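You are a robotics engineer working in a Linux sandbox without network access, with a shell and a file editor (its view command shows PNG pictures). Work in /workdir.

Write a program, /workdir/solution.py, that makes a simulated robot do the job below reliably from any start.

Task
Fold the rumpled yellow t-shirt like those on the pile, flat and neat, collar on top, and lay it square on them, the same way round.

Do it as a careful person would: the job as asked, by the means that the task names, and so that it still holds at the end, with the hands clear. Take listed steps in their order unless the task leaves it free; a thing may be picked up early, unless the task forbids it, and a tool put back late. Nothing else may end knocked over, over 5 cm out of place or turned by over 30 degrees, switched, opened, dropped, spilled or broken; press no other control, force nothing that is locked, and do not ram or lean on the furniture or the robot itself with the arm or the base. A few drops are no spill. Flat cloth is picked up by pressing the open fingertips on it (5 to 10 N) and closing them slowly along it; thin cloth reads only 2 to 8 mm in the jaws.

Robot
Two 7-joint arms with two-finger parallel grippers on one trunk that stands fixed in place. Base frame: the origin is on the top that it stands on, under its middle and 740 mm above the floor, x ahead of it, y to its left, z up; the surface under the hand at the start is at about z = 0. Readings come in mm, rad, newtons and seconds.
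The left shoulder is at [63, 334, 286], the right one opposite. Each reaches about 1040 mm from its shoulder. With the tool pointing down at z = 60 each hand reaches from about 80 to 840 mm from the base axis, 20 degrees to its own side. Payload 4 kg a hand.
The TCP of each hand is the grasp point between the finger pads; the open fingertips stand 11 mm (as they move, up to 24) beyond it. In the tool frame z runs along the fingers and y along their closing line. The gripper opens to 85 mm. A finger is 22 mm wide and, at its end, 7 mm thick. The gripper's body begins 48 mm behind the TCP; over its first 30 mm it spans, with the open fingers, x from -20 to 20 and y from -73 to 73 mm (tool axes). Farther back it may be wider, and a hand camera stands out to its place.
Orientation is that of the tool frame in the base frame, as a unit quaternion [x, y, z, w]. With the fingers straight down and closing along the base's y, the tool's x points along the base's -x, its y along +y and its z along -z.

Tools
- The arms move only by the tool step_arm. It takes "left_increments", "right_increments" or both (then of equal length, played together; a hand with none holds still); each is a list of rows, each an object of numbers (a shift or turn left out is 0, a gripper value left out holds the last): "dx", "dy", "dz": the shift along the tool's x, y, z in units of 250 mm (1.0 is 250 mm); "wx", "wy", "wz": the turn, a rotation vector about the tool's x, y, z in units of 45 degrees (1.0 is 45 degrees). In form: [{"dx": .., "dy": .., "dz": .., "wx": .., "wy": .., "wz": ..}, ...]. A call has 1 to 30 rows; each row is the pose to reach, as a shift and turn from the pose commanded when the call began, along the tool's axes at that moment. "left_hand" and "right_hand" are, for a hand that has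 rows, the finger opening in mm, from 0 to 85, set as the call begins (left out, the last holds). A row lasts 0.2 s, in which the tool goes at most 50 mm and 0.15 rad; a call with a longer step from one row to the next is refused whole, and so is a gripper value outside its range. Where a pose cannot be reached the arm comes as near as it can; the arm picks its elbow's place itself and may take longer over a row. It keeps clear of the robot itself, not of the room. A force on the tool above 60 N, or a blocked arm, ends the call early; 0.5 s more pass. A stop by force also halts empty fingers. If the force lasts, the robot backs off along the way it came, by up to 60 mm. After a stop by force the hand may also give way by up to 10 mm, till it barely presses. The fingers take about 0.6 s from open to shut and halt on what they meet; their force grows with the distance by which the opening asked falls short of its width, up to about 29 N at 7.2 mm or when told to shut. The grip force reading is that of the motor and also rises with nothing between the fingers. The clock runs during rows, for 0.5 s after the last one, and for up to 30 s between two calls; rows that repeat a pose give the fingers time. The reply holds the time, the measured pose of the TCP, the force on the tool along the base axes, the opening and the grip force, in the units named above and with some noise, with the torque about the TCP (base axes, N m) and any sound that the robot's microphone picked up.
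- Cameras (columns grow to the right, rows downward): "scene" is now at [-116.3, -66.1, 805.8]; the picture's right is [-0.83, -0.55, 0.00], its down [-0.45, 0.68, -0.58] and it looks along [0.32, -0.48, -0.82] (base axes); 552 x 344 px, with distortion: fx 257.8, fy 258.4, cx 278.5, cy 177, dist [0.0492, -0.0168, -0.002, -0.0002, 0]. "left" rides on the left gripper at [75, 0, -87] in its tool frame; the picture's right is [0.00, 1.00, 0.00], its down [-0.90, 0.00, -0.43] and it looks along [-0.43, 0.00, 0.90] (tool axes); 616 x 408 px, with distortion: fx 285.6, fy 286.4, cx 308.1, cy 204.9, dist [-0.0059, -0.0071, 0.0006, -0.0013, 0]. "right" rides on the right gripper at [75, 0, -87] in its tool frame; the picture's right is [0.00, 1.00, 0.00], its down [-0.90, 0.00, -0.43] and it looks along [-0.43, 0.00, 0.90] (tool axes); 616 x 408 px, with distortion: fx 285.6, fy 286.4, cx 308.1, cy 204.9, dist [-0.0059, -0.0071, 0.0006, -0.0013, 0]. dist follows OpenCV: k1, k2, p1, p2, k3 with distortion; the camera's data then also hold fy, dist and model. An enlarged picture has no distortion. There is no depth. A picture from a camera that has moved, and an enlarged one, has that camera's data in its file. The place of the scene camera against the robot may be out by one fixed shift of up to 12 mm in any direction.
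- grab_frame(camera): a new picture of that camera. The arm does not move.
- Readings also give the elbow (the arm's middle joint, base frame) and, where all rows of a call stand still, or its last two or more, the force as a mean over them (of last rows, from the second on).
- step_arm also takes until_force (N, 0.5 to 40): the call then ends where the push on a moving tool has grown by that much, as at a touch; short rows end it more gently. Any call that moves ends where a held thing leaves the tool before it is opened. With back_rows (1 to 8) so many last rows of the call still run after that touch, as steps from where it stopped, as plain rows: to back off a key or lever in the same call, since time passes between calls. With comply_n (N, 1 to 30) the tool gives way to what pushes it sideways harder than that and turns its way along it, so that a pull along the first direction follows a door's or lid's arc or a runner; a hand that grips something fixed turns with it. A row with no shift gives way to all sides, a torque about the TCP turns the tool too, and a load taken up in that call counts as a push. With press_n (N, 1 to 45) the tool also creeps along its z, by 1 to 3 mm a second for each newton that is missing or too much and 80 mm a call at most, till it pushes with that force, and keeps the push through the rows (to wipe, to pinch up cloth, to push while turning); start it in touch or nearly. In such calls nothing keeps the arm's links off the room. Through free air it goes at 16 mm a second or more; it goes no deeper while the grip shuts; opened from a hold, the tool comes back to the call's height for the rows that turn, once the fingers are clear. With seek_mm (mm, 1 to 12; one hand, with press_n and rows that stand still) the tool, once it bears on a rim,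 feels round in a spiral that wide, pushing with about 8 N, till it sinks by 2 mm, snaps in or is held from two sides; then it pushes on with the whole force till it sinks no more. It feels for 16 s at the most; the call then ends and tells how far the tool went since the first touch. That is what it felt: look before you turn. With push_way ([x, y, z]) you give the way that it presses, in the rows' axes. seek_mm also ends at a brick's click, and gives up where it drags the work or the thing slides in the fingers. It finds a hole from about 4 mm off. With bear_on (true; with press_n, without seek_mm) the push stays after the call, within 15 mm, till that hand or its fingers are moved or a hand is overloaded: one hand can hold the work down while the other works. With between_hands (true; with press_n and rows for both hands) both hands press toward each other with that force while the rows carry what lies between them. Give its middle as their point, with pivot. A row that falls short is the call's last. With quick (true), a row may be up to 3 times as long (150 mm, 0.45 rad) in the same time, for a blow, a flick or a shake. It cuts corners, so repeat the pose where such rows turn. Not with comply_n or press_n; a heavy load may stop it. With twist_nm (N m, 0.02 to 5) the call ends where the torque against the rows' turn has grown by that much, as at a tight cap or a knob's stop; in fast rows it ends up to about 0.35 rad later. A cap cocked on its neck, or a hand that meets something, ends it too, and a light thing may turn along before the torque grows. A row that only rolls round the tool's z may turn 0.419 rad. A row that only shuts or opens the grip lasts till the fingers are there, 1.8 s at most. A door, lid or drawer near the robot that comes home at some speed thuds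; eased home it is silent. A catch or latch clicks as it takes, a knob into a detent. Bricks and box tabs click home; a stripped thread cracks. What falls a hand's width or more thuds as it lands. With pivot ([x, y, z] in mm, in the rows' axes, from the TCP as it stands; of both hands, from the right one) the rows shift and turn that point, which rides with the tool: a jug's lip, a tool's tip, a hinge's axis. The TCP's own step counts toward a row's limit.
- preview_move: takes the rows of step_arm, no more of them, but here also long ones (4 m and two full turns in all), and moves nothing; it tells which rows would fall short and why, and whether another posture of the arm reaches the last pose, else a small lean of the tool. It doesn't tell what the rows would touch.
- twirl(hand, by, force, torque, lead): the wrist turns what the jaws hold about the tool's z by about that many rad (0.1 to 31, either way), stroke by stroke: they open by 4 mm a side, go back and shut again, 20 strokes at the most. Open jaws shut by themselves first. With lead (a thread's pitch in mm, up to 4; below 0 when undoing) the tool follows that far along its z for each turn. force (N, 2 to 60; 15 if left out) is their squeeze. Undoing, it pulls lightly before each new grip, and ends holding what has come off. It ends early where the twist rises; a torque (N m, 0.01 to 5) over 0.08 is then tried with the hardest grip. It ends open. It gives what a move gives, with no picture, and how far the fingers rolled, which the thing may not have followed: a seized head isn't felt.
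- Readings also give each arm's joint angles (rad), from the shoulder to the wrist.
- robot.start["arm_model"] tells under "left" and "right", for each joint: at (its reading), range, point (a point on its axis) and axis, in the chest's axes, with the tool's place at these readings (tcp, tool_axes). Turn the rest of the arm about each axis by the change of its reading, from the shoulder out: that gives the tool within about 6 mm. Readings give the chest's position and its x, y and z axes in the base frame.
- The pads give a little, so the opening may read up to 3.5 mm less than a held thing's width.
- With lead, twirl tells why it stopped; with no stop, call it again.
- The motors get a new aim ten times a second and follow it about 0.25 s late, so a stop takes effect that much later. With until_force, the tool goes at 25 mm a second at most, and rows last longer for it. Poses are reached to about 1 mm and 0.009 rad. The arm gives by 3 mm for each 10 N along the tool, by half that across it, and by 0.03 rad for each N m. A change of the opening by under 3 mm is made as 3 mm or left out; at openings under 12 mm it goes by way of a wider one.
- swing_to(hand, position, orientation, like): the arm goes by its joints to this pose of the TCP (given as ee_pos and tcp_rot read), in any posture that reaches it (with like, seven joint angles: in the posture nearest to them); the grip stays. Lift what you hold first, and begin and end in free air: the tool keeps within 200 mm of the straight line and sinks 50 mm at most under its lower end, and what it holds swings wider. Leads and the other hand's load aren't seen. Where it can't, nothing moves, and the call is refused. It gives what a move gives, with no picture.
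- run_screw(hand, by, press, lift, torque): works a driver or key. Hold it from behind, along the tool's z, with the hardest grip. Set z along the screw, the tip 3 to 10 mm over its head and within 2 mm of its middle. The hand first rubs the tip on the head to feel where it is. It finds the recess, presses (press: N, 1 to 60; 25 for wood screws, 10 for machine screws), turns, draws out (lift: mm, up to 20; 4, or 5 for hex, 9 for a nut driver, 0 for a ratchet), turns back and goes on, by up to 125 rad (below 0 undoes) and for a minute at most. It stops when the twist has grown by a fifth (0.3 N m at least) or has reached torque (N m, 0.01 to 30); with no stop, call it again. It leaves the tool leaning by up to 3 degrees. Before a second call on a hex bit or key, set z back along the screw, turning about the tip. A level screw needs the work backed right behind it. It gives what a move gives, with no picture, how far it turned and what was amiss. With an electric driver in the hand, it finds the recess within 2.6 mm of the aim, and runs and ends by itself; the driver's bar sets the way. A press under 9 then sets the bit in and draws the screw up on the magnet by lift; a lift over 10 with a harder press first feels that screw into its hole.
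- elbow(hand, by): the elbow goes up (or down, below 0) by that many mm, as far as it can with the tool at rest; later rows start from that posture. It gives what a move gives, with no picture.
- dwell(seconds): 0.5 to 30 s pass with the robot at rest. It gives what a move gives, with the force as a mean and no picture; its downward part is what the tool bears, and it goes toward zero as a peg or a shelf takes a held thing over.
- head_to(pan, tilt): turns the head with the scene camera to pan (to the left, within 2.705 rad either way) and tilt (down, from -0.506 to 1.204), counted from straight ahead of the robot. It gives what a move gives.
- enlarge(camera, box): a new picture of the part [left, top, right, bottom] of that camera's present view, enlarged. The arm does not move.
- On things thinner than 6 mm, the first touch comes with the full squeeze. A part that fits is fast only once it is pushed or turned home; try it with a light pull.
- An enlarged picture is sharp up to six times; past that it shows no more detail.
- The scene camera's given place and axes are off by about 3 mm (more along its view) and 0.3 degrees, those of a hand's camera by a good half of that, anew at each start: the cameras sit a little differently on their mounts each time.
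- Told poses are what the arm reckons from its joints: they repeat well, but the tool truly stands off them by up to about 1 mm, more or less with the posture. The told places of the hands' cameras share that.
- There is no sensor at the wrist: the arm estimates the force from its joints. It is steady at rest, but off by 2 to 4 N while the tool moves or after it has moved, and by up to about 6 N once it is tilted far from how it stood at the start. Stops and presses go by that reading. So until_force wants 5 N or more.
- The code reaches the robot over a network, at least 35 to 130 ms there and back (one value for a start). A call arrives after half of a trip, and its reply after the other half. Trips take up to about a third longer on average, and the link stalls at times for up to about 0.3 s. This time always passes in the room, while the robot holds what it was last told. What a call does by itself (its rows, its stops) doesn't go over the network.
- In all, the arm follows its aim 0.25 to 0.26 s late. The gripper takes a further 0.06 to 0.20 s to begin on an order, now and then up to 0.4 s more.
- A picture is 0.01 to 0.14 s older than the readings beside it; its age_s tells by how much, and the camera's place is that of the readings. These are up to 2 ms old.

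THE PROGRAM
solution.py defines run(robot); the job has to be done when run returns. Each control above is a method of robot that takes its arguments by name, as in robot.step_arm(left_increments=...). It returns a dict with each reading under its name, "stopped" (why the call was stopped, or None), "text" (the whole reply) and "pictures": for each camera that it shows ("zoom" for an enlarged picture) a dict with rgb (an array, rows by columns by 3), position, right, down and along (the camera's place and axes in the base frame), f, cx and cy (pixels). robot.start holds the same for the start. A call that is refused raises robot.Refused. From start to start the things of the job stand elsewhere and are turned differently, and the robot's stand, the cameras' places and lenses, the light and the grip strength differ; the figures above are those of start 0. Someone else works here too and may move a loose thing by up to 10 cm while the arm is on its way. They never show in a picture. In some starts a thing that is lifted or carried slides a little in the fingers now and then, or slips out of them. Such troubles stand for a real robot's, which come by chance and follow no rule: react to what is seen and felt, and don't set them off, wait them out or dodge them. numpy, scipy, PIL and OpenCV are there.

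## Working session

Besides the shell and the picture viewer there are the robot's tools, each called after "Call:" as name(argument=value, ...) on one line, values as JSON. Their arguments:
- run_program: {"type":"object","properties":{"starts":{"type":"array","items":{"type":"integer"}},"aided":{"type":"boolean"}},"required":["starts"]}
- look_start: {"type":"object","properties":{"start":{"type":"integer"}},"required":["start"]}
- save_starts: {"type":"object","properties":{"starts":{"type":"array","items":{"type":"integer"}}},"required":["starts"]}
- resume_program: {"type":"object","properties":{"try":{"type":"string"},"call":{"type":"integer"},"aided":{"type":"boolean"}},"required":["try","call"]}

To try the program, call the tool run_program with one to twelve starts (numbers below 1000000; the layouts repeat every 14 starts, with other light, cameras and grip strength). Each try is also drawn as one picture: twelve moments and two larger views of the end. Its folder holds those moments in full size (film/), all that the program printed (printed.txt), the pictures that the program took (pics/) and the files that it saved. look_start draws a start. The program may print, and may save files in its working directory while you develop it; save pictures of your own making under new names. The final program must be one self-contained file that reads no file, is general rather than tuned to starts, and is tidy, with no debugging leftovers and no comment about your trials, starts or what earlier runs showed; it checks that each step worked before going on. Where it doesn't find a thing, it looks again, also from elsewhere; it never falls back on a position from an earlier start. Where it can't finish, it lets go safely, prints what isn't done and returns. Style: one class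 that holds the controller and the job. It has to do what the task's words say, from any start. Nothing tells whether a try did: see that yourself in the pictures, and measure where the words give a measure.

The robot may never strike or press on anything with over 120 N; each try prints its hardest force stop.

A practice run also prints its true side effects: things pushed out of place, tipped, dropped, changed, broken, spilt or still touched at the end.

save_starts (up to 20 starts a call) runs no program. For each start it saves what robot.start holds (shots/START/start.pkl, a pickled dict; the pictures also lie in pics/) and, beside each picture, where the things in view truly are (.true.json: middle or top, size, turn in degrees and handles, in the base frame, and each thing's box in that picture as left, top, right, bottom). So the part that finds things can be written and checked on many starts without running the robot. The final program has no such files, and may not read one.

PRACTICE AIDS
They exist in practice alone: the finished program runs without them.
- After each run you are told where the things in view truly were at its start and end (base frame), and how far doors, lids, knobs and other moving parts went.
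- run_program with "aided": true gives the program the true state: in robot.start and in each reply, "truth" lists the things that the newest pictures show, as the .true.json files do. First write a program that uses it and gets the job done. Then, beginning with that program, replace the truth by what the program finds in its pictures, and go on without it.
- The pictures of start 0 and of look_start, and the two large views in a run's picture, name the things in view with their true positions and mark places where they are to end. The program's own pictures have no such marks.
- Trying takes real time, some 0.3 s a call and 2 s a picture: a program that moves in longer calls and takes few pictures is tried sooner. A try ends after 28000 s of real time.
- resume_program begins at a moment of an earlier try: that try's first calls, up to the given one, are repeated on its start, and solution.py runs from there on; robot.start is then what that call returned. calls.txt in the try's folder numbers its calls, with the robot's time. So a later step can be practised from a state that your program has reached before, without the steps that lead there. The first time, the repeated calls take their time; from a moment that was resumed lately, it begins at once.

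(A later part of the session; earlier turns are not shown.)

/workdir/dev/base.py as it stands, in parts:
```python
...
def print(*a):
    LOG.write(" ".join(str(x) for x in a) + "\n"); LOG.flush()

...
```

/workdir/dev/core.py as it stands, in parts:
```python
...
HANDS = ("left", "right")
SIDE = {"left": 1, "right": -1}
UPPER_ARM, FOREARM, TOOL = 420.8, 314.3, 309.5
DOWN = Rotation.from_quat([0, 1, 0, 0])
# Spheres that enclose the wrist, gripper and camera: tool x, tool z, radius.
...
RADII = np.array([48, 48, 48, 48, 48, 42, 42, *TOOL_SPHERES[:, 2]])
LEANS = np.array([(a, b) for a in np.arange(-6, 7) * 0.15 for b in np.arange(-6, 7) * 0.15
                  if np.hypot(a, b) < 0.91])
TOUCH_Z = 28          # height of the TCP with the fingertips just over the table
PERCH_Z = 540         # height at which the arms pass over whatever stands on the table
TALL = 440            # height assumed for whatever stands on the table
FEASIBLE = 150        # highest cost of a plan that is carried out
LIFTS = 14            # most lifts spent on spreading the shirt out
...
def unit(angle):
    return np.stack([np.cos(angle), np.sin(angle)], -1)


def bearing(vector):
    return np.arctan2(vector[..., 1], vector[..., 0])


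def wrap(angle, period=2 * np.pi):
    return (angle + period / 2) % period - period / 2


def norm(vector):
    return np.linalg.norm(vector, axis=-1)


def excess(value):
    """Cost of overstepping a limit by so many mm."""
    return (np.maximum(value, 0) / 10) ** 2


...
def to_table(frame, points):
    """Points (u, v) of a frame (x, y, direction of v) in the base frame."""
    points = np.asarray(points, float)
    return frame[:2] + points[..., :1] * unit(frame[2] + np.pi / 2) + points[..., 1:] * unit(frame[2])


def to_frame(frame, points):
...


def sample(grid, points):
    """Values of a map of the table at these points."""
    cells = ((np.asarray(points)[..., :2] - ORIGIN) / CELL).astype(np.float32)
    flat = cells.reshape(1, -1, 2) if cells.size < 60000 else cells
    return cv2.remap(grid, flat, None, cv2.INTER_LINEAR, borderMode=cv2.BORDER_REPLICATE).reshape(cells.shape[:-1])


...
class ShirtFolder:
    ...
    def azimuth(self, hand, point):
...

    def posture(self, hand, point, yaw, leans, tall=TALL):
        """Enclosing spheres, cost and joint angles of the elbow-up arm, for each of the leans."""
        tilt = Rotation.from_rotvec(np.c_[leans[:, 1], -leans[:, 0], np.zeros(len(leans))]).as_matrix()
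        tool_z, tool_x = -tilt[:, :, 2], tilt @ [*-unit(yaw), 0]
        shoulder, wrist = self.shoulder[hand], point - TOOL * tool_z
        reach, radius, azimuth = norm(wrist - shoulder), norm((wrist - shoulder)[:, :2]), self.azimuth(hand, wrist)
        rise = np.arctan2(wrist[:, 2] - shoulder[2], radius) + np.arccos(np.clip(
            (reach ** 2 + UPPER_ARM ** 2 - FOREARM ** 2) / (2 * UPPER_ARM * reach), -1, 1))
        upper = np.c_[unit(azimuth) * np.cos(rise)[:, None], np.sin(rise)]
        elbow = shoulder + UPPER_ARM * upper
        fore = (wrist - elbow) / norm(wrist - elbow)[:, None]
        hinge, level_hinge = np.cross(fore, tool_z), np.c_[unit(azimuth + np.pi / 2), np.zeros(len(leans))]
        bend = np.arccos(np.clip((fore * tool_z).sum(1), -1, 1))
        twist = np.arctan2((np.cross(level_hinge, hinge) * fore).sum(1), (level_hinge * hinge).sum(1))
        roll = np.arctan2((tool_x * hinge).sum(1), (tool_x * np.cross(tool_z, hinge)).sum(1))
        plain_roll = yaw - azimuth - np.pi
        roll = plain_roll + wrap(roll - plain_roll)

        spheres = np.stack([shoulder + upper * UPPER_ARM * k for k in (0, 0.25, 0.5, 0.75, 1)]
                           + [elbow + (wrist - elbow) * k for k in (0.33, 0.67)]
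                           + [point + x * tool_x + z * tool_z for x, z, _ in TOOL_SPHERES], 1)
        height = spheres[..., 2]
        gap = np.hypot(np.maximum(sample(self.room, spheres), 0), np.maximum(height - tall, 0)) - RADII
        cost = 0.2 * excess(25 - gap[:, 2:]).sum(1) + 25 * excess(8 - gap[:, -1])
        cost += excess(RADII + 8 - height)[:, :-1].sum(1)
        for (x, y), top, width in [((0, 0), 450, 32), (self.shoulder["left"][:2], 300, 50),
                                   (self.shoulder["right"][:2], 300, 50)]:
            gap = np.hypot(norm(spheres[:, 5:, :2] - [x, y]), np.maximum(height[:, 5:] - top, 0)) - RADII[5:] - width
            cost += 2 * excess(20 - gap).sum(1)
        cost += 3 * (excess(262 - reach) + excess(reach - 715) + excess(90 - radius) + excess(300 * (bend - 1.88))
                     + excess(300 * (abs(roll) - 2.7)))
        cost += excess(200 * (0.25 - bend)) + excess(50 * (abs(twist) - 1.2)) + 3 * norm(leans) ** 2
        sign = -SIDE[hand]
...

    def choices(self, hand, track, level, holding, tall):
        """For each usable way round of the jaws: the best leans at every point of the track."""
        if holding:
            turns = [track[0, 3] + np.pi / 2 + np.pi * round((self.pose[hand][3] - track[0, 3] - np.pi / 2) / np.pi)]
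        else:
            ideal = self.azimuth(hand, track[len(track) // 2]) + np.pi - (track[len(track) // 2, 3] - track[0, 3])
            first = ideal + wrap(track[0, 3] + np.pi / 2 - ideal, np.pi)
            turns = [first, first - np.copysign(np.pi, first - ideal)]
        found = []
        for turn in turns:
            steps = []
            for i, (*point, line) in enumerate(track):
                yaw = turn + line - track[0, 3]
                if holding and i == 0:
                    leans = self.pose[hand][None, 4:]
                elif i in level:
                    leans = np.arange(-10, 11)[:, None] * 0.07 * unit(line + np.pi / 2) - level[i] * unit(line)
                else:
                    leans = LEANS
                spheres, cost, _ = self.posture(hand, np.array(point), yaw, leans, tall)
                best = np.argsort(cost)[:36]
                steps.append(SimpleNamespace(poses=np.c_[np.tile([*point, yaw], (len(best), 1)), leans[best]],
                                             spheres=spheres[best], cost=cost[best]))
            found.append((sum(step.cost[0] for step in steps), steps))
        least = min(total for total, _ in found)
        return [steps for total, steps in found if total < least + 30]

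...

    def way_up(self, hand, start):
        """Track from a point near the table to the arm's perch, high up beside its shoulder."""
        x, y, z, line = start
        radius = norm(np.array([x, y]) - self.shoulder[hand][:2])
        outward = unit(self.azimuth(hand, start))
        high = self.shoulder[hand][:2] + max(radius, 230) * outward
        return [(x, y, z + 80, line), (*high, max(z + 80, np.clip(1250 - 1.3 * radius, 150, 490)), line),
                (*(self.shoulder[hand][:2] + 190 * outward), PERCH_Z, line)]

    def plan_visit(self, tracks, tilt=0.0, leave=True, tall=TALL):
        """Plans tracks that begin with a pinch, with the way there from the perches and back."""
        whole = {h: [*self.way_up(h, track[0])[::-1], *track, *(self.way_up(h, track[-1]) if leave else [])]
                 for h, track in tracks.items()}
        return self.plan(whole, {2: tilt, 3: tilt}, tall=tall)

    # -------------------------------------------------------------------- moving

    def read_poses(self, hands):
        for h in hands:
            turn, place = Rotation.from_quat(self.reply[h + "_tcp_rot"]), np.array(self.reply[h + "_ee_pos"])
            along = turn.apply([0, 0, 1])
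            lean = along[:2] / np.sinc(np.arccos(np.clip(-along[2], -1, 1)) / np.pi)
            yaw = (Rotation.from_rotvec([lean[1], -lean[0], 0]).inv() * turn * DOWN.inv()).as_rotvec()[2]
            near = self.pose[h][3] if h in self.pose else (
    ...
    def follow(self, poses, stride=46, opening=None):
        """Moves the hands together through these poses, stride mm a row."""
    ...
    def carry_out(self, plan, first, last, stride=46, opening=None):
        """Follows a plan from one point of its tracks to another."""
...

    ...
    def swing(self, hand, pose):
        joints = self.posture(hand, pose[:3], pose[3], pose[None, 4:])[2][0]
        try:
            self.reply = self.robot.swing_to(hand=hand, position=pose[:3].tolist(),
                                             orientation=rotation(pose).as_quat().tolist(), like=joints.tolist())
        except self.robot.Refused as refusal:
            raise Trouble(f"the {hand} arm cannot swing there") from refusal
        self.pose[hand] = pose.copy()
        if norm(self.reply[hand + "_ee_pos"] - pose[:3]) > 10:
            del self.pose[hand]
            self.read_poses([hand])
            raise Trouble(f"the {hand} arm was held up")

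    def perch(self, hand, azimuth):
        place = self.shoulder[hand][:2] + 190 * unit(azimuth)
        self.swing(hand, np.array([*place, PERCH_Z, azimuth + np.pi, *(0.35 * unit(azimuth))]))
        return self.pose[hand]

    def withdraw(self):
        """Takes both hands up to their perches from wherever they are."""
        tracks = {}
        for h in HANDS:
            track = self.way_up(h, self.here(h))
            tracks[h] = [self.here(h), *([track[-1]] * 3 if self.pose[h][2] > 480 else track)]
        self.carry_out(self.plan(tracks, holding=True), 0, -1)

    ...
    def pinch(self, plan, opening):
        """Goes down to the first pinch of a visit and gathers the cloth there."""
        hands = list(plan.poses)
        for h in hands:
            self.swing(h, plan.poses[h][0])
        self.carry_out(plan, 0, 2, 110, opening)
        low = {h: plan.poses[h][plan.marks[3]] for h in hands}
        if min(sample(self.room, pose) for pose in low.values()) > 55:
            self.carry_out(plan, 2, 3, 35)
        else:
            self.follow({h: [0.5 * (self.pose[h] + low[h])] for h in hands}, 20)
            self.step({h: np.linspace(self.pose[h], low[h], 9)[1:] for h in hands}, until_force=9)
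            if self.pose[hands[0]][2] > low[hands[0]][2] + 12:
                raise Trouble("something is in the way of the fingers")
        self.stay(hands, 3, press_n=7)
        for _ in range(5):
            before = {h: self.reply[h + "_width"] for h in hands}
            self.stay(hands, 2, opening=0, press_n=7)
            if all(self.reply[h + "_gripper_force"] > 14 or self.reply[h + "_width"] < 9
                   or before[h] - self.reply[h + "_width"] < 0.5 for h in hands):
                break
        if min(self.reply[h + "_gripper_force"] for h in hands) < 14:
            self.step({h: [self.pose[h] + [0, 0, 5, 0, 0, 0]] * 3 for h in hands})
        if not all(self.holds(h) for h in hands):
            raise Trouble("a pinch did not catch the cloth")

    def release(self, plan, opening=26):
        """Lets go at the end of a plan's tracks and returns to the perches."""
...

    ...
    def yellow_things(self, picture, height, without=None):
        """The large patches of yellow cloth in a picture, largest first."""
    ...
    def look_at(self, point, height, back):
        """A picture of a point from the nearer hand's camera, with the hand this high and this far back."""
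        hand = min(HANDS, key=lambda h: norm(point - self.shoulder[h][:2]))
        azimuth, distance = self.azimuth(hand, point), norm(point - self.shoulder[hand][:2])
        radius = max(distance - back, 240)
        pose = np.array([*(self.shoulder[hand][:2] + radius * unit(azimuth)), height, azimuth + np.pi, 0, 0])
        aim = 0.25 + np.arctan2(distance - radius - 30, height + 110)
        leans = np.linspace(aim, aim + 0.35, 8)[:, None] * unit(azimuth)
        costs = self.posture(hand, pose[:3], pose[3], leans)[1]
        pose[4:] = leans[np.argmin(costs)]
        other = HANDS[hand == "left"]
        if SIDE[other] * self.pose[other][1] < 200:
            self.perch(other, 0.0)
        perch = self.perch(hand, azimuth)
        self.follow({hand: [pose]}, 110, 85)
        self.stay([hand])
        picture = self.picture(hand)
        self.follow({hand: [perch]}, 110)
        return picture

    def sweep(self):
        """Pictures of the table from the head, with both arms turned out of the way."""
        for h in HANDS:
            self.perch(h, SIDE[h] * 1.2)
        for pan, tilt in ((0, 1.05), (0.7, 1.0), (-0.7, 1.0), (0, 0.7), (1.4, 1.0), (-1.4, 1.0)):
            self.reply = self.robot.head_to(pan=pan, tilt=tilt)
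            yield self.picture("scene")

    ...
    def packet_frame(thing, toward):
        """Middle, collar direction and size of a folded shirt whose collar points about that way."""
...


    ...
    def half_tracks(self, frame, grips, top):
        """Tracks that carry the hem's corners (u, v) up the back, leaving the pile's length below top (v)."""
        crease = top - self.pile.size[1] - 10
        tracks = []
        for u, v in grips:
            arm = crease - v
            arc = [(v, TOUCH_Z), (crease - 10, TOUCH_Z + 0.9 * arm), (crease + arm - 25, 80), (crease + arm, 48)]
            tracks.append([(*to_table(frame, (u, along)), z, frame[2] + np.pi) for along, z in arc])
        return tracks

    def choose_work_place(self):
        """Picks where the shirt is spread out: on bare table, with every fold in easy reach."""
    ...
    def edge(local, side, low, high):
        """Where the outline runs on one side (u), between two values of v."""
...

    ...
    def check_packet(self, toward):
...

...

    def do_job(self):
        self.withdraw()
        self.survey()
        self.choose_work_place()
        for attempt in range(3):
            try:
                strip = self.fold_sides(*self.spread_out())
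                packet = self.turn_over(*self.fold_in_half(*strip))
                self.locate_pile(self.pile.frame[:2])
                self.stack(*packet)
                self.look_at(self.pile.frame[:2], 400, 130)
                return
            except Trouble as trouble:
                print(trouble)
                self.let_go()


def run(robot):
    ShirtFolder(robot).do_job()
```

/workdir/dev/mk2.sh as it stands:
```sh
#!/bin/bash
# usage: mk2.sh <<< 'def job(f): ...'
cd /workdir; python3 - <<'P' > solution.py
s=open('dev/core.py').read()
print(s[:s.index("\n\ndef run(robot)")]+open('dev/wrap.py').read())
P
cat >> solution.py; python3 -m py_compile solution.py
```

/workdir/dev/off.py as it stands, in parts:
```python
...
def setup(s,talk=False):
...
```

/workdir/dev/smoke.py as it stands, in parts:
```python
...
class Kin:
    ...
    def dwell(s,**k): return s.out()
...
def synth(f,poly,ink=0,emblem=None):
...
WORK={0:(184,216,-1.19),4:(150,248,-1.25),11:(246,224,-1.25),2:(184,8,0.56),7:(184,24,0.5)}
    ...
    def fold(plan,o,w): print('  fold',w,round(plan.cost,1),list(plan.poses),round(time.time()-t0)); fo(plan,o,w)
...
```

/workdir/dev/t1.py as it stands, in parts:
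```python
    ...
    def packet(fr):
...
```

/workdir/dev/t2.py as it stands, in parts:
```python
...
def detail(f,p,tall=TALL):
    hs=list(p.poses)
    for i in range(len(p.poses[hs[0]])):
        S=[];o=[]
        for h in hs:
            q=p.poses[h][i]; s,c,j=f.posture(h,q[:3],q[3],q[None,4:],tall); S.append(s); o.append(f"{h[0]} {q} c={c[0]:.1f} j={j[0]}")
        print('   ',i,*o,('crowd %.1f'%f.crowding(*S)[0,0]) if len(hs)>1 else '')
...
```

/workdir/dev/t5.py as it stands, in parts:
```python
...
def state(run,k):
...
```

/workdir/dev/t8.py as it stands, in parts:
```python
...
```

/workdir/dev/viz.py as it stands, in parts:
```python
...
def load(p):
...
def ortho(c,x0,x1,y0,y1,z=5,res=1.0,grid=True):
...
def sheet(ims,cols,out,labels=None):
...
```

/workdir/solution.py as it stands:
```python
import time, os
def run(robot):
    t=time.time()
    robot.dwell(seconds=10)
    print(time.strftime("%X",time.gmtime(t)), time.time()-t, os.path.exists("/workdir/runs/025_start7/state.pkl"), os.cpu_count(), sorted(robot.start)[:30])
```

Call:
resume_program(try="025_start11", call=3, aided=true)

```text
start 11: the program ran to its end; ended at 23 s after 1 calls; force stops 0; side effects: none; picture: runs/027_start11/film.png
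truly, at the start (base frame, mm): yellow t-shirt middle [505.0, -504.0, 26.0], its own corners (two of the hem, then the upper outer ends) [[487.0, -497.0, 1.0], [522.0, -554.0, 1.0], [544.0, -590.0, 5.0], [438.0, -431.0, 1.0]], the middle of its top edge [507.0, -619.0, 1.0], 24% lying open; folded yellow t-shirt middle [782.0, -584.0, 31.0], turned 1.0 degrees
truly, at the end (base frame, mm): yellow t-shirt middle [505.0, -504.0, 26.0], its own corners (two of the hem, then the upper outer ends) [[487.0, -497.0, 1.0], [522.0, -554.0, 1.0], [544.0, -590.0, 5.0], [438.0, -431.0, 1.0]], the middle of its top edge [507.0, -619.0, 1.0], 24% lying open
14:56:01 4.289921283721924 True 2 ['arm_model', 'chest axes', 'chest position', 'head pan, tilt', 'left_ee_pos', 'left_elbow', 'left_ft_force', 'left_gripper_force', 'left_joint angles', 'left_moment', 'left_tcp_rot', 'left_width', 'pictures', 'right_ee_pos', 'right_elbow', 'right_ft_force', 'right_gripper_force', 'right_joint angles', 'right_moment', 'right_tcp_rot', 'right_width', 'stopped', 'text', 'time', 'truth']
```

```bash
cd /workdir; export OMP_NUM_THREADS=1 OPENBLAS_NUM_THREADS=1; cat > dev/prof.py <<'E'
import sys; sys.path.insert(0,'dev')
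from smoke import *
import cProfile,pstats
f,heap,pic=setup(2)
cProfile.run('f.choose_work_place(); f.yellow_things(pic,5)','/tmp/p')
pstats.Stats('/tmp/p').sort_stats('cumtime').print_stats(22)
E
python3 dev/prof.py | tail -28 | cut -c1-150
```

```text
   Ordered by: cumulative time
   List reduced from 171 to 22 due to restriction <22>

   ncalls  tottime  percall  cumtime  percall filename:lineno(function)
        1    0.000    0.000   49.293   49.293 {built-in method builtins.exec}
        1    0.000    0.000   49.293   49.293 <string>:1(<module>)
        1    0.005    0.005   49.125   49.125 /workdir/dev/core.py:886(choose_work_place)
      119    0.002    0.000   48.845    0.410 /workdir/dev/core.py:924(work_costs)
      150    0.019    0.000   48.815    0.325 /workdir/dev/core.py:241(plan_visit)
      150    2.008    0.013   48.758    0.325 /workdir/dev/core.py:192(plan)
       58    0.000    0.000   38.374    0.662 /workdir/dev/core.py:859(plan_either_way)
  358/126    0.002    0.000   38.374    0.305 {built-in method builtins.min}
      174    0.001    0.000   38.372    0.221 /workdir/dev/core.py:861(<genexpr>)
       30    0.001    0.000   26.689    0.890 /workdir/dev/core.py:933(plan_side)
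     9804    8.612    0.001   26.102    0.003 /workdir/dev/core.py:183(crowding)
   326792   20.275    0.000   20.275    0.000 {method 'reduce' of 'numpy.ufunc' objects}
    29262    0.059    0.000   18.120    0.001 {method 'min' of 'numpy.ndarray' objects}
      300    0.426    0.001   16.907    0.056 /workdir/dev/core.py:156(choices)
    14332    5.736    0.000   15.759    0.001 /workdir/dev/core.py:119(posture)
   120001    0.191    0.000    2.600    0.000 /workdir/dev/core.py:51(norm)
```

```bash
cd /workdir; export OMP_NUM_THREADS=1 OPENBLAS_NUM_THREADS=1; cp dev/core.py dev/core_v2.py; python3 - <<'E'
s=open('dev/core.py').read()
def sub(a,b,n=1):
    global s
    assert s.count(a)>=1,a
    s=s.replace(a,b)
def between(a,b,new):
    global s
    i=s.index(a); j=s.index(b,i); s=s[:i]+new+s[j:]
sub('''def norm(vector):
    return np.linalg.norm(vector, axis=-1)''','''def norm(vector):
    vector = np.asarray(vector)
    return np.sqrt(np.einsum("...i,...i", vector, vector))''')
sub("PERCH_Z = 540 ","PARKED = 0.6          # how far outward an idle arm is turned\nPERCH_Z = 540 ")
sub('''    flat = cells.reshape(1, -1, 2) if cells.size < 60000 else cells
''','''    flat = cells.reshape(1, -1, 2) if cells.ndim < 3 else cells
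''')
between("    def posture(self","        reach, radius, azimuth =",'''    def posture(self, hand, poses, tall=TALL):
        """Enclosing spheres, cost and joint angles of the elbow-up arm, for each of the poses."""
        point, yaw, leans = poses[:, :3], poses[:, 3], poses[:, 4:]
        tilt = Rotation.from_rotvec(np.c_[leans[:, 1], -leans[:, 0], np.zeros(len(leans))])
        tool_z, tool_x = tilt.apply([0, 0, -1]), tilt.apply(np.c_[-unit(yaw), np.zeros(len(leans))])
        shoulder, wrist = self.shoulder[hand], point - TOOL * tool_z
''')
sub('''        gap = np.hypot(np.maximum(sample(self.room, spheres), 0), np.maximum(height - tall, 0)) - RADII
        cost = 0.2 * excess(25 - gap[:, 2:]).sum(1) + 25 * excess(8 - gap[:, -1])
''','''        room = np.maximum(sample(self.room, spheres), 0)
        cost = 0.2 * excess(25 + RADII - np.hypot(room, np.maximum(height - tall, 0)))[:, 2:].sum(1)
        cost += 25 * excess(8 + RADII[-1] - np.hypot(room[:, -1], np.maximum(height[:, -1] - min(tall, LOW), 0)))
''')
sub("TALL = 440            # height assumed for whatever stands on the table\n","LOW, TALL = 60, 440   # least and greatest height assumed for whatever stands on the table\n")
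between("    def choices(self","    def way_up(self",'''    def choices(self, hand, track, holding, tall):
        """For each usable way round of the jaws: the best leans at every point of the track."""
        if holding:
            turns = [track[0, 3] + np.pi / 2 + np.pi * round((self.pose[hand][3] - track[0, 3] - np.pi / 2) / np.pi)]
        else:
            ideal = self.azimuth(hand, track[len(track) // 2]) + np.pi - (track[len(track) // 2, 3] - track[0, 3])
            first = ideal + wrap(track[0, 3] + np.pi / 2 - ideal, np.pi)
            turns = [first, first - np.copysign(np.pi, first - ideal)]
        leans = []
        for line, *fixed in track[:, 3:]:
            along, across = (np.arange(-10, 11)[:, None] * 0.07 if np.isnan(lean) else np.array([[lean]]) for lean in fixed)
            leans.append(LEANS if np.isnan(fixed).all() else along * unit(line) + across * unit(line + np.pi / 2))
        if holding:
            leans[0] = self.pose[hand][None, 4:]
        counts = [len(options) for options in leans]
        found = []
        for turn in turns:
            poses = np.c_[np.repeat(track[:, :4] + [0, 0, 0, turn - track[0, 3]], counts, 0), np.concatenate(leans)]
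            spheres, cost, _ = self.posture(hand, poses, tall)
            steps = []
            for part in np.split(np.arange(len(poses)), np.cumsum(counts)[:-1]):
                best = part[np.argsort(cost[part])[:36]]
                steps.append(SimpleNamespace(poses=poses[best], spheres=spheres[best], cost=cost[best]))
            found.append((sum(step.cost[0] for step in steps), steps))
        least = min(total for total, _ in found)
        return [steps for total, steps in found if total < least + 30]

    @staticmethod
    def crowding(first, second):
        """Cost of the two arms' nearness, for every pair of their postures."""
        a, b = first.transpose(1, 0, 2), second.transpose(1, 0, 2)
        bound_a, bound_b = (RADII + norm(arm - arm[:, :1]).max(1) for arm in (a, b))
        i, j = np.nonzero(norm(a[:, None, 0] - b[:, 0]) < bound_a[:, None] + bound_b + 70)
        squared = norm(a)[i, :, None] ** 2 + norm(b)[j, None] ** 2 - 2 * a[i] @ b[j].transpose(0, 2, 1)
        gap = (np.sqrt(abs(squared)) - np.float32(RADII[i] + RADII[j])[:, None, None]).min(0, initial=70)
        return 0.15 * excess(70 - gap) + 4 * excess(30 - gap)

    def plan(self, tracks, holding=False, tall=TALL):
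        """Picks yaws and leans along the tracks, so that the arms reach and keep clear.

        A point of a track may go on with a fixed lean along the closing line and one across it.
        The plan holds its cost, the hands' poses, and where among these the points are.
        """
        hands = list(tracks)
        keys = np.array([[(*point, np.nan, np.nan)[:6] for point in tracks[h]] for h in hands], float)
        parts = np.ceil(np.maximum(norm(np.diff(keys[..., :3], axis=1)) / 110,
                                   abs(np.diff(keys[..., 3], axis=1)) / 0.6).max(0) + 1e-6).astype(int)
        marks = np.r_[0, np.cumsum(parts)]
        options = [self.choices(h, np.c_[tuple(np.interp(np.arange(marks[-1] + 1), marks, c) for c in key.T)], holding, tall)
                   for h, key in zip(hands, keys)]
        idle = OTHER[hands[0]]
        parked = self.posture(idle, self.perch_pose(idle, SIDE[idle] * PARKED)[None])[0]
        best = None
        for arms in itertools.product(*options):
            total, history = 0, []
            for i, steps in enumerate(zip(*arms)):
                if i:
                    sources = []
                    for axis, (arm, step) in enumerate(zip(arms, steps)):
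                        change = 12 * norm(step.poses[:, None, 4:] - arm[i - 1].poses[:, 4:]) ** 2
                        moved = np.moveaxis(total, axis, -1)[..., None, :] + change
                        sources.append(np.moveaxis(moved.argmin(-1), -1, axis))
                        total = np.moveaxis(moved.min(-1), -1, axis)
                    history.append(sources)
                if len(steps) == 1:
                    total = total + steps[0].cost + self.crowding(steps[0].spheres, parked)[:, 0]
                else:
                    total = total + steps[0].cost[:, None] + steps[1].cost + self.crowding(steps[0].spheres, steps[1].spheres)
            if best is None or total.min() < best[0].min():
                best = total, history, arms
        total, history, arms = best
        picks = [list(np.unravel_index(total.argmin(), total.shape))]
        for sources in reversed(history):
            pick = list(picks[0])
            for axis in reversed(range(len(hands))):
                pick[axis] = sources[axis][tuple(pick)]
            picks.insert(0, pick)
        poses = {h: np.array([step.poses[pick[k]] for step, pick in zip(arms[k], picks)]) for k, h in enumerate(hands)}
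        return SimpleNamespace(cost=float(total.min()), poses=poses, marks=marks)

''')
sub('SIDE = {"left": 1, "right": -1}\n','SIDE = {"left": 1, "right": -1}\nOTHER = {"left": "right", "right": "left"}\n')
sub("        x, y, z, line = start\n","        x, y, z, line = start[:4]\n")
between('''        whole = {h: [*self.way_up(h, track[0])[::-1], *track''',"    # -------------------------------------------------------------------- moving",'''        whole = {}
        for h, (first, *rest) in tracks.items():
            over, *higher = self.way_up(h, first)
            leans = (-tilt, *first[5:])
            whole[h] = [*higher[::-1], (*over, *leans), (*first[:4], *leans), *rest,
                        *(self.way_up(h, [first, *rest][-1]) if leave else [])]
        return self.plan(whole, tall=tall)

''')
sub("self.posture(hand, pose[:3], pose[3], pose[None, 4:])[2][0]","self.posture(hand, pose[None])[2][0]")
between("    def perch(self","    def withdraw(self",'''    def perch_pose(self, hand, azimuth):
        return np.array([*(self.shoulder[hand][:2] + 190 * unit(azimuth)), PERCH_Z, azimuth + np.pi, *(0.35 * unit(azimuth))])

    def park(self, hand, outward=PARKED):
        pose = self.perch_pose(hand, SIDE[hand] * outward)
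        if abs(pose - self.pose[hand]).max() > 1:
            self.swing(hand, pose)

''')
sub('''        hands = list(plan.poses)
        for h in hands:
            self.swing(h, plan.poses[h][0])
''','''        hands = list(plan.poses)
        if len(hands) == 1:
            self.park(OTHER[hands[0]])
        for h in hands:
            self.swing(h, plan.poses[h][0])
''')
between("        pose = np.array([*(self.shoulder[hand][:2] + radius * unit(azimuth)), height","        self.follow({hand: [pose]}, 110, 85)",'''        aim = 0.25 + np.arctan2(distance - radius - 30, height + 110)
        poses = np.array([[*(self.shoulder[hand][:2] + radius * unit(azimuth)), height, azimuth + np.pi, *(lean * unit(azimuth))]
                          for lean in np.linspace(aim, aim + 0.35, 8)])
        pose, perch = poses[np.argmin(self.posture(hand, poses)[1])], self.perch_pose(hand, azimuth)
        self.park(OTHER[hand])
        self.swing(hand, perch)
''')
sub("            self.perch(h, SIDE[h] * 1.2)","            self.park(h, 1.2)")
open('dev/core.py','w').write(s)
E
python3 - <<'E'
import re
s=open('/workdir/dev/t2.py').read().replace("f.posture(h,q[:3],q[3],q[None,4:],tall)","f.posture(h,q[None],tall)")
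open('/workdir/dev/t2.py','w').write(s)
E
python3 dev/prof.py | tail -26 | head -10| cut -c1-150; python3 dev/t8.py
```

```text
   ncalls  tottime  percall  cumtime  percall filename:lineno(function)
        1    0.000    0.000   15.497   15.497 {built-in method builtins.exec}
        1    0.000    0.000   15.497   15.497 <string>:1(<module>)
        1    0.003    0.003   15.333   15.333 /workdir/dev/core.py:901(choose_work_place)
      136    0.002    0.000   15.133    0.111 /workdir/dev/core.py:939(work_costs)
      194    0.018    0.000   15.103    0.078 /workdir/dev/core.py:250(plan_visit)
      194    1.906    0.010   15.050    0.078 /workdir/dev/core.py:198(plan)
 1438/318    0.003    0.000   12.825    0.040 {built-in method builtins.min}
       80    0.000    0.000   12.825    0.160 /workdir/dev/core.py:874(plan_either_way)
0.4 [470.  20.] -0.3 332
0.5 [140. 110.] 2.84 37
0.7 [470.  20.] 0.3 88
0.7 [ 140. -100.] 3.44 23
0.9 [170. -10.] 3.14 42
0.9 [500. -10.] 0.0 60
1.0 [470. -40.] 0.3 422
1.0 [200.  50.] 3.14 52
1.0 [530.  50.] 0.0 171
1.1 [470. -40.] -0.3 395
1.2 [170. 170.] 2.84 29
1.3 [170. -70.] 3.14 41
1.3 [500. -70.] 0.0 28
1.3 [ 140. -160.] 3.44 36
1.4 [170.  50.] 2.84 47
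1.4 [470.  80.] -0.3 50
```

```bash
cd /workdir; grep -A14 "> fold_in_half" runs/025_start11/log.txt | sed 's/ j=\[[^]]*\]//g' | cut -c1-230; grep -A16 "> turn_over" runs/025_start11/log.txt | sed 's/ j=\[[^]]*\]//g' | cut -c1-230; grep -B3 "> turn_over" runs/025_start{7,11,2}/log.txt | cut -c1-100;  sed -n '228,232p' runs/025_start7/calls.txt
```

```text
[365s 2070r] > fold_in_half ({area=78604.00 box=((310.84, 0.05), (194.51, 436.59), 20.47) middle=[306.91   1.67] squareness=0.93 ink=0.00}, [232.35 202.69  -1.21])
[365s 2070r] > fold ({cost=11.53}, 38, the hem)
[365s 2070r] > pinch ({cost=11.53}, 38)
  #144 [368.8] swin 0 {'hand': 'left'} |l [231, 249, 540] F=[0.4, -1.8, 0.6] w=85.1 g=0.1 
  #145 [373.4] swin 0 {'hand': 'right'} |r [103, -144, 540] F=[-0.8, -0.4, -0.3] w=26.4 g=0.0 
  #146 [376.3] step 7 {'quick': True, 'left_hand': 38.0, 'right_hand': 38.0} |l [304, 214, 108] F=[-0.1, -1.2, 1.4] w=38.4 g=0.0 |r [173, 164, 108] F=[0.4, 0.4, -0.4] w=38.4 g=0.0 
  #147 [377.5] step 3 {} |l [304, 214, 28] F=[0.3, -2.1, 2.1] w=38.4 g=0.0 |r [173, 164, 28] F=[0.4, -0.3, 0.2] w=38.4 g=0.4 
  #148 [378.7] step 3 {'press_n': 7} |l [304, 214, 26] F=[0.0, -2.0, 4.6] w=38.4 g=0.0 |r [172, 164, 26] F=[-2.3, -1.0, 6.6] w=38.4 g=0.4 
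  #149 [384.5] step 2 {'press_n': 7, 'left_hand': 0.0, 'right_hand': 0.0} |l [305, 213, 28] F=[0.4, -2.6, 7.2] w=6.4 g=13.0 |r [175, 164, 28] F=[-0.4, -1.5, 7.1] w=6.7 g=9.3 
  #150 [385.7] step 3 {} |l [304, 213, 30] F=[-0.6, -1.2, 2.1] w=6.4 g=12.4 |r [173, 163, 29] F=[-0.8, 0.4, 0.1] w=6.4 g=8.6 
   poses {'left': array([304.21, 214.15,  28.  ,   3.51,  -0.1 ,  -0.14]), 'right': array([172.26, 163.69,  28.  ,   6.65,   0.17,  -0.04])}
  #151 [389.8] step 16 {} |l [436, -134, 44] F=[0.4, -0.7, 0.1] w=6.1 g=11.9 |r [305, -186, 43] F=[-1.6, 1.4, 1.0] w=6.4 g=8.9 
  #152 [391.0] step 2 {'left_hand': 26.0, 'right_hand': 26.0} |l [436, -135, 44] F=[0.9, -0.7, 0.0] w=25.9 g=0.1 |r [305, -186, 43] F=[-0.6, 1.0, 0.7] w=25.6 g=0.1 
  #153 [392.2] step 3 {} |l [437, -135, 125] F=[0.9, -0.8, -0.1] w=25.9 g=0.1 |r [304, -187, 124] F=[-0.7, -0.1, -0.2] w=25.6 g=0.1 
  #154 [396.1] step 8 {'quick': True} |l [182, 181, 538] F=[0.0, -1.0, -0.5] w=25.9 g=0.1 |r [223, -236, 535] F=[0.4, 1.4, 0.1] w=25.6 g=0.1 
[412s 2230r] > turn_over ({area=39344.00 box=((346.24, -105.10), (193.49, 216.15), 21.80) middle=[ 344.72 -102.89] squareness=0.94 ink=0.00}, [ 346.24 -105.1    -1.19])
[412s 2247r] > fold ({cost=9.22}, 44, the folded end)
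[412s 2247r] > pinch ({cost=9.22}, 44)
  #161 [432.6] swin 0 {'hand': 'left'} |l [194, 196, 540] F=[1.6, -1.2, 0.8] w=25.9 g=0.0 
  #162 [440.8] swin 0 {'hand': 'right'} |r [164, -171, 540] F=[0.8, -0.7, 0.5] w=85.1 g=0.0 
  #163 [443.2] step 6 {'quick': True, 'left_hand': 44.0, 'right_hand': 44.0} |l [388, 4, 109] F=[-0.1, -1.3, 0.7] w=44.0 g=0.1 |r [241, -50, 108] F=[-0.4, -0.1, 1.4] w=44.8 g=0.0 
  #164 [444.6] step 3 {} |l [387, 5, 28] F=[0.3, -0.9, 2.6] w=44.5 g=0.1 |r [242, -51, 29] F=[-0.8, 0.6, 2.9] w=44.8 g=0.6 
  #165 [445.8] step 3 {'press_n': 7} |l [387, 4, 26] F=[-0.5, -0.9, 6.1] w=44.5 g=0.4 |r [242, -51, 28] F=[-1.6, 0.0, 5.4] w=45.1 g=1.2 
  #166 [448.3] step 2 {'press_n': 7, 'left_hand': 0.0, 'right_hand': 0.0} |l [388, 3, 30] F=[-0.8, -2.0, 7.8] w=8.3 g=21.9 |r [242, -51, 32] F=[2.9, -0.2, 8.9] w=8.3 g=23.5 
   poses {'left': array([386.66,   4.76,  28.  ,   3.52,  -0.02,  -0.14]), 'right': array([241.38, -51.36,  28.  ,   6.66,   0.11,  -0.09])}
  #167 [454.7] step 29 {} |l [452, -195, 38] F=[-0.2, 0.0, 3.4] w=7.7 g=20.3 |r [296, -189, 40] F=[1.9, 0.2, 3.5] w=7.7 g=23.1 
  #168 [455.9] step 2 {'left_hand': 26.0, 'right_hand': 26.0} |l [452, -194, 36] F=[0.0, -1.4, 2.1] w=25.6 g=0.0 |r [296, -189, 39] F=[0.4, 0.1, 1.4] w=25.6 g=0.1 
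  #169 [457.1] step 3 {} |l [451, -194, 117] F=[0.2, -0.6, -1.2] w=25.6 g=0.0 |r [296, -189, 119] F=[-1.4, -0.8, -1.1] w=25.6 g=0.1 
  #170 [461.1] step 8 {'quick': True} |l [174, 176, 538] F=[0.3, -0.9, 0.0] w=25.6 g=0.1 |r [223, -234, 537] F=[-0.9, 0.2, 1.4] w=25.6 g=0.0 
[461s 2462r] > check_packet (1.52)
[461s 2462r] > find_shirt (16, 400)
  #171 [466.0] swin 0 {'hand': 'left'} |l [250, 330, 540] F=[1.5, -2.7, -0.5] w=25.6 g=0.0 
runs/025_start7/log.txt-   < find_shirt {area=35404.00 box=((499.26, 143.22), (213.25, 191.01), 27.7
runs/025_start7/log.txt-   < check_packet ({area=35404.00 box=((499.26, 143.22), (213.25, 191.01), 2
runs/025_start7/log.txt-   < fold_in_half ({area=35404.00 box=((499.26, 143.22), (213.25, 191.01), 2
runs/025_start7/log.txt:[576s 2991r] > turn_over ({area=35404.00 box=((499.26, 143.22), (213.25, 191
--
runs/025_start11/log.txt-   < find_shirt {area=39344.00 box=((346.24, -105.10), (193.49, 216.15), 21
runs/025_start11/log.txt-   < check_packet ({area=39344.00 box=((346.24, -105.10), (193.49, 216.15),
runs/025_start11/log.txt-   < fold_in_half ({area=39344.00 box=((346.24, -105.10), (193.49, 216.15),
runs/025_start11/log.txt:[412s 2230r] > turn_over ({area=39344.00 box=((346.24, -105.10), (193.49, 2
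--
runs/025_start2/log.txt-   < find_shirt {area=35728.00 box=((461.47, 133.88), (207.51, 193.79), 30.9
runs/025_start2/log.txt-   < check_packet ({area=35728.00 box=((461.47, 133.88), (207.51, 193.79), 3
runs/025_start2/log.txt-   < fold_in_half ({area=35728.00 box=((461.47, 133.88), (207.51, 193.79), 3
runs/025_start2/log.txt:[544s 2846r] > turn_over ({area=35728.00 box=((461.47, 133.88), (207.51, 193
228 574.8 s grab_frame
229 576.3 s step_arm
230 589.9 s swing_to
231 591.2 s swing_to
232 594.0 s step_arm
```

```bash
cd /workdir; export OMP_NUM_THREADS=1 OPENBLAS_NUM_THREADS=1; python3 - <<'E'
s=open('dev/core.py').read()
s=s.replace("crease = top - self.pile.size[1] - 10","crease = top - self.pile.size[1] - 20")
s=s.replace('''    def do_job(self):''','''    def plan_transfer(self, packet, frame):
        """Plans to hang the packet from the middle of its folded end and to lay it face up on the pile."""
        local, pile = to_frame(frame, packet.outline), self.pile
        u = np.mean([self.edge(local, side, *(local[:, 1].min() + [20, 70])) for side in (1, -1)])
        grip, line = to_table(frame, (u, local[abs(local[:, 0] - u) < 15, 1].min() + 17)), frame[2] + np.pi
        end, turn = to_table(pile.frame, (0, 20 - pile.size[1] / 2)), wrap(pile.frame[2] - line)
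        best = None
        for hand, last, across in itertools.product(HANDS, (line + turn, line + turn - np.copysign(2 * np.pi, turn)),
                                                    np.arange(-4, 5) * 0.11):
            track = [(*(grip + out * unit(frame[2])), z, line, np.nan, across)
                     for out, z in ((0, TOUCH_Z), (15, 80), (125, 290), (125, 350))]
            track += [(*(end + out * unit(last)), pile.top + z, last, np.nan, across)
                      for out, z in ((265, 310), (235, 250), (190, 220), (15, 60), (0, 47))]
            plan = self.plan_visit({hand: track}, 0.12, tall=pile.top + 15)
            best = plan if best is None or plan.cost < best.cost else best
        return best

    def do_job(self):''')
open('dev/core.py','w').write(s)
w=open('dev/wrap.py').read()
if 'def restore' not in w:
    w=w.replace("def run(robot):",'''def restore(f, run):
    vars(f).update(_pk.load(open(f"/workdir/runs/{run}/state.pkl", "rb")))
    f.room = cv2.imread(f"/workdir/runs/{run}/room.png", 0).astype(np.float32) - 128
    bases = np.min([norm(f.cells - f.shoulder[h][:2]) for h in HANDS], 0)
    farther = np.max([norm(f.cells - f.shoulder[h][:2]) for h in HANDS], 0)
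    f.floor_cost = (excess(25 - f.room) + 0.4 * excess(190 - bases) + 3 * excess(80 - norm(f.cells))
                    + 0.1 * excess(farther - 760) + excess(40 - f.cells[..., 0])).astype(np.float32)


def peek(f, hand):
    """Head picture of a hand."""
    p = f.pose[hand][:3] - [0, 0, 100]
    f.robot.head_to(pan=float(bearing(p)), tilt=float(np.arctan2(806 - p[2], norm(p[:2]))))
    f.robot.enlarge(camera="scene", box=[166, 87, 386, 257])


def run(robot):''')
    open('dev/wrap.py','w').write(w)
E
cat > dev/t9.py <<'E'
import sys; sys.path.insert(0,'dev')
from smoke import *
from t2 import detail
for s in (7,11,0,2,4):
    f,heap,pic=setup(s); f.robot=Kin(f.robot.start); f.reply=f.robot.dwell(); f.work=np.array(WORK[s],float); f.withdraw()
    rect=np.array([(-1,-1),(1,-1),(1,1),(-1,1)])*[94.5,114.5]
    p=synth(f,to_table(f.work,rect+[0,315])); t=time.time()
    plan=f.plan_transfer(p,f.packet_frame(p,f.work[2])[0]); print(s,plan.cost,time.time()-t,[(h,q[plan.marks[3]],q[plan.marks[-4]]) for h,q in plan.poses.items()])
    if s==7: detail(f,plan,57)
    f.fold(plan,44,'x')
E
python3 dev/t9.py
```

```text
7 9.769210451170613 0.6740231513977051 [('left', array([374.35, 128.61,  28.  ,   2.07,   0.11,   0.06]), array([729.45, 684.05,  89.  ,   1.6 ,   0.21,   0.01]))]
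    0 l [219.98 227.51 540.     2.07   0.3   -0.15] c=0.4 j=[ 0.69 -0.44  0.    1.45  0.08  1.8   0.41] 
    1 l [297.17 178.06 515.     2.07   0.15   0.  ] c=0.1 j=[ 0.67 -0.11  0.    1.3   0.1   1.83  0.43] 
    2 l [374.35 128.61 490.     2.07   0.15   0.  ] c=0.1 j=[0.64 0.08 0.   1.19 0.09 1.74 0.45] 
    3 l [374.35 128.61 394.5    2.07   0.15   0.  ] c=0.1 j=[0.64 0.05 0.   1.54 0.09 1.43 0.42] 
    4 l [374.35 128.61 299.     2.07   0.15   0.  ] c=0.1 j=[0.64 0.09 0.   1.81 0.1  1.13 0.39] 
    5 l [374.35 128.61 203.5    2.07   0.15   0.  ] c=0.1 j=[0.64 0.2  0.   2.01 0.12 0.81 0.35] 
    6 l [374.35 128.61 108.     2.07   0.11   0.06] c=0.0 j=[0.66 0.42 0.   2.09 0.2  0.59 0.25] 
    7 l [374.35 128.61  28.     2.07   0.11   0.06] c=0.0 j=[0.66 0.62 0.   2.16 0.34 0.34 0.1 ] 
    8 l [387.55 135.74  80.     2.07   0.06   0.03] c=0.0 j=[0.59 0.5  0.   2.08 0.12 0.53 0.39] 
    9 l [419.81 153.16 150.     2.07   0.    -0.  ] c=0.0 j=[ 0.46  0.41  0.    1.9  -0.    0.83  0.62] 
    10 l [452.08 170.58 220.     2.07   0.    -0.  ] c=0.0 j=[ 0.39  0.36  0.    1.71 -0.    1.07  0.69] 
    11 l [484.34 188.   290.     2.07   0.    -0.  ] c=0.0 j=[ 0.32  0.35  0.    1.48 -0.    1.31  0.75] 
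    12 l [484.34 188.   350.     2.07   0.    -0.  ] c=0.0 j=[ 0.32  0.32  0.    1.33 -0.    1.49  0.75] 
    13 l [480.39 285.5  350.4    1.97   0.    -0.  ] c=0.0 j=[0.11 0.26 0.   1.41 0.   1.47 1.06] 
    14 l [476.44 383.   350.8    1.88   0.    -0.  ] c=0.0 j=[-0.13  0.26  0.    1.42 -0.    1.47  1.39] 
    15 l [472.49 480.5  351.2    1.79   0.    -0.  ] c=0.0 j=[-0.35  0.3   0.    1.35 -0.    1.49  1.7 ] 
    16 l [468.54 578.   351.6    1.7    0.    -0.  ] c=0.0 j=[-0.55  0.4   0.    1.21 -0.    1.53  1.99] 
    17 l [464.59 675.5  352.     1.6    0.    -0.  ] c=0.0 j=[-0.71  0.54  0.    0.97  0.    1.62  2.25] 
    18 l [494.57 676.47 292.     1.6    0.    -0.  ] c=0.0 j=[-0.67  0.61  0.    1.04  0.    1.48  2.21] 
    19 l [539.55 677.92 262.     1.6    0.    -0.  ] c=0.0 j=[-0.63  0.73  0.    0.94  0.    1.48  2.17] 
    20 l [597.85 679.8  208.67   1.6    0.    -0.  ] c=0.0 j=[-0.58  0.9   0.    0.77 -0.    1.47  2.12] 
    21 l [656.16 681.68 155.33   1.6    0.07   0.  ] c=0.0 j=[-0.55  1.03  0.    0.66 -0.04  1.39  2.09] 
    22 l [714.46 683.56 102.     1.6    0.14   0.  ] c=0.2 j=[-0.52  1.2   0.    0.46 -0.07  1.36  2.07] 
    23 l [729.45 684.05  89.     1.6    0.21   0.01] c=5.2 j=[-0.53  1.19  0.    0.55 -0.11  1.22  2.09] 
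    24 l [729.45 684.05 169.     1.6    0.3    0.  ] c=0.3 j=[-0.55  1.05  0.    0.62 -0.17  1.22  2.13] 
    25 l [729.45 684.05 265.5    1.6    0.3    0.15] c=0.3 j=[-0.49  0.95  0.    0.53 -0.01  1.32  2.03] 
    26 l [645.87 639.84 311.25   1.6    0.15   0.15] c=0.1 j=[-0.45  0.75  0.    0.75  0.07  1.44  1.99] 
    27 l [562.29 595.64 357.     1.6    0.15   0.15] c=0.1 j=[-0.45  0.47  0.    1.1   0.07  1.37  1.98] 
    28 l [478.7  551.44 402.75   1.6    0.15   0.15] c=0.1 j=[-0.44  0.23  0.    1.3   0.07  1.4   1.97] 
    29 l [395.12 507.23 448.5    1.6    0.15   0.15] c=0.1 j=[-0.43  0.01  0.    1.41  0.07  1.51  1.97] 
    30 l [311.54 463.03 494.25   1.6    0.15   0.15] c=0.1 j=[-0.4  -0.18  0.    1.44  0.08  1.69  1.96] 
    31 l [227.96 418.83 540.     1.6    0.3    0.15] c=0.4 j=[-0.51 -0.44  0.    1.45 -0.02  1.79  2.05] 
11 16.87678032880265 0.5650501251220703 [('right', array([314.08,  18.77,  28.  ,   3.46,   0.35,  -0.01]), array([ 784.78, -678.46,   89.  ,    3.17,    0.33,   -0.06]))]
0 9.052576185149096 0.5074658393859863 [('right', array([264.1 ,  14.18,  28.  ,   3.53,   0.15,  -0.07]), array([ 687.24, -579.35,   89.  ,    3.2 ,    0.11,    0.01]))]
2 11.589464077419562 0.5931570529937744 [('left', array([367.58, 122.74,  28.  ,   2.13,   0.1 ,   0.06]), array([779.44, 684.43,  89.  ,   1.61,   0.35,   0.01]))]
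4 8.275389967347047 0.5039265155792236 [('right', array([218.08,  42.77,  28.  ,   3.46,   0.04,  -0.11]), array([ 587.8 , -579.32,   89.  ,    3.2 ,   -0.  ,    0.  ]))]
```

```bash
cd /workdir; dev/mk2.sh <<'E'
def job(f):
    restore(f, "025_start7")
    f.shirt_at = np.array([490., 145])
    f.pile.size = np.array([185., 223])
    plan = f.plan_transfer(*f.check_packet(0.49))
    f.pinch(plan, 44)
    f.carry_out(plan, 3, 6, 32); peek(f, "left")
    f.carry_out(plan, 6, 7, 32); peek(f, "left")
    f.carry_out(plan, 7, 9, 32); peek(f, "left")
    f.carry_out(plan, 9, -4, 32); peek(f, "left")
    f.release(plan)
    f.look_at(f.pile.frame[:2], 400, 130)
    f.look_at(f.pile.frame[:2], 400, 400)
E
```

```text
(no output)
```

Call:
resume_program(try="025_start7", call=229, aided=true)

```text
start 7: the program ran to its end; ended at 638 s after 38 calls; force stops 0; side effects: none; picture: runs/028_start7/film.png
truly, at the start (base frame, mm): yellow t-shirt middle [597.0, 374.0, 26.0], its own corners (two of the hem, then the upper outer ends) [[593.0, 355.0, 1.0], [646.0, 396.0, 1.0], [679.0, 422.0, 5.0], [532.0, 299.0, 1.0]], the middle of its top edge [711.0, 388.0, 1.0], 24% lying open; heart practice frame middle [337.0, 681.0, 25.0], turned 180.0 degrees; maple punch needle middle [531.0, -86.0, 11.0], turned 155.0 degrees; yarn ball middle [455.0, -252.0, 34.0], turned -150.0 degrees; folded yellow t-shirt middle [635.0, 681.0, 31.0], turned 91.0 degrees; folded yellow t-shirt middle [624.0, 689.0, 10.0], turned 89.0 degrees
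truly, at the end (base frame, mm): yellow t-shirt middle [664.0, 692.0, 60.0], its own corners (two of the hem, then the upper outer ends) [[583.0, 639.0, 57.0], [581.0, 728.0, 61.0], [601.0, 753.0, 61.0], [619.0, 607.0, 68.0]], the middle of its top edge [569.0, 674.0, 47.0], 23% lying open
```

```bash
cd /workdir; cat > dev/endv.py <<'E'
import sys; sys.path.insert(0,'/workdir/dev')
from viz import *
import pickle
ims=[];nm=[]
for run in sys.argv[2:]:
    s=int(run.split('start')[1])%14
    c={4:(582,-485),11:(782,-585),7:(635,681)}.get(s,(685,681) if s in (2,3,5,13) else (682,-485))
    fs=[x for x in sorted(glob.glob(f'/workdir/runs/{run}/pics/*.png')) if '000_' not in x]
    for x in fs:
        if 'zoom' in x: ims.append(cv2.resize(load(x)['rgb'],(400,310))); nm.append(run)
    for x in fs[-2:]:
        im=ortho(load(x),c[0]-200,c[0]+200,c[1]-200,c[1]+200,z=58,res=1.0,grid=False)
        w,h=(94,114) if c[1]>0 else (114,94)
        cv2.rectangle(im,(200-w,200-h),(200+w,200+h),(0,255,255),1)
        ims.append(im); nm.append(run)
sheet(ims,int(sys.argv[1]),'/workdir/v/s.png',nm)
E
rm -f v/s.png; python3 dev/endv.py 3 028_start7; tail -1 runs/028_start7/log.txt
```

```text
END 3394.7678072452545
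```

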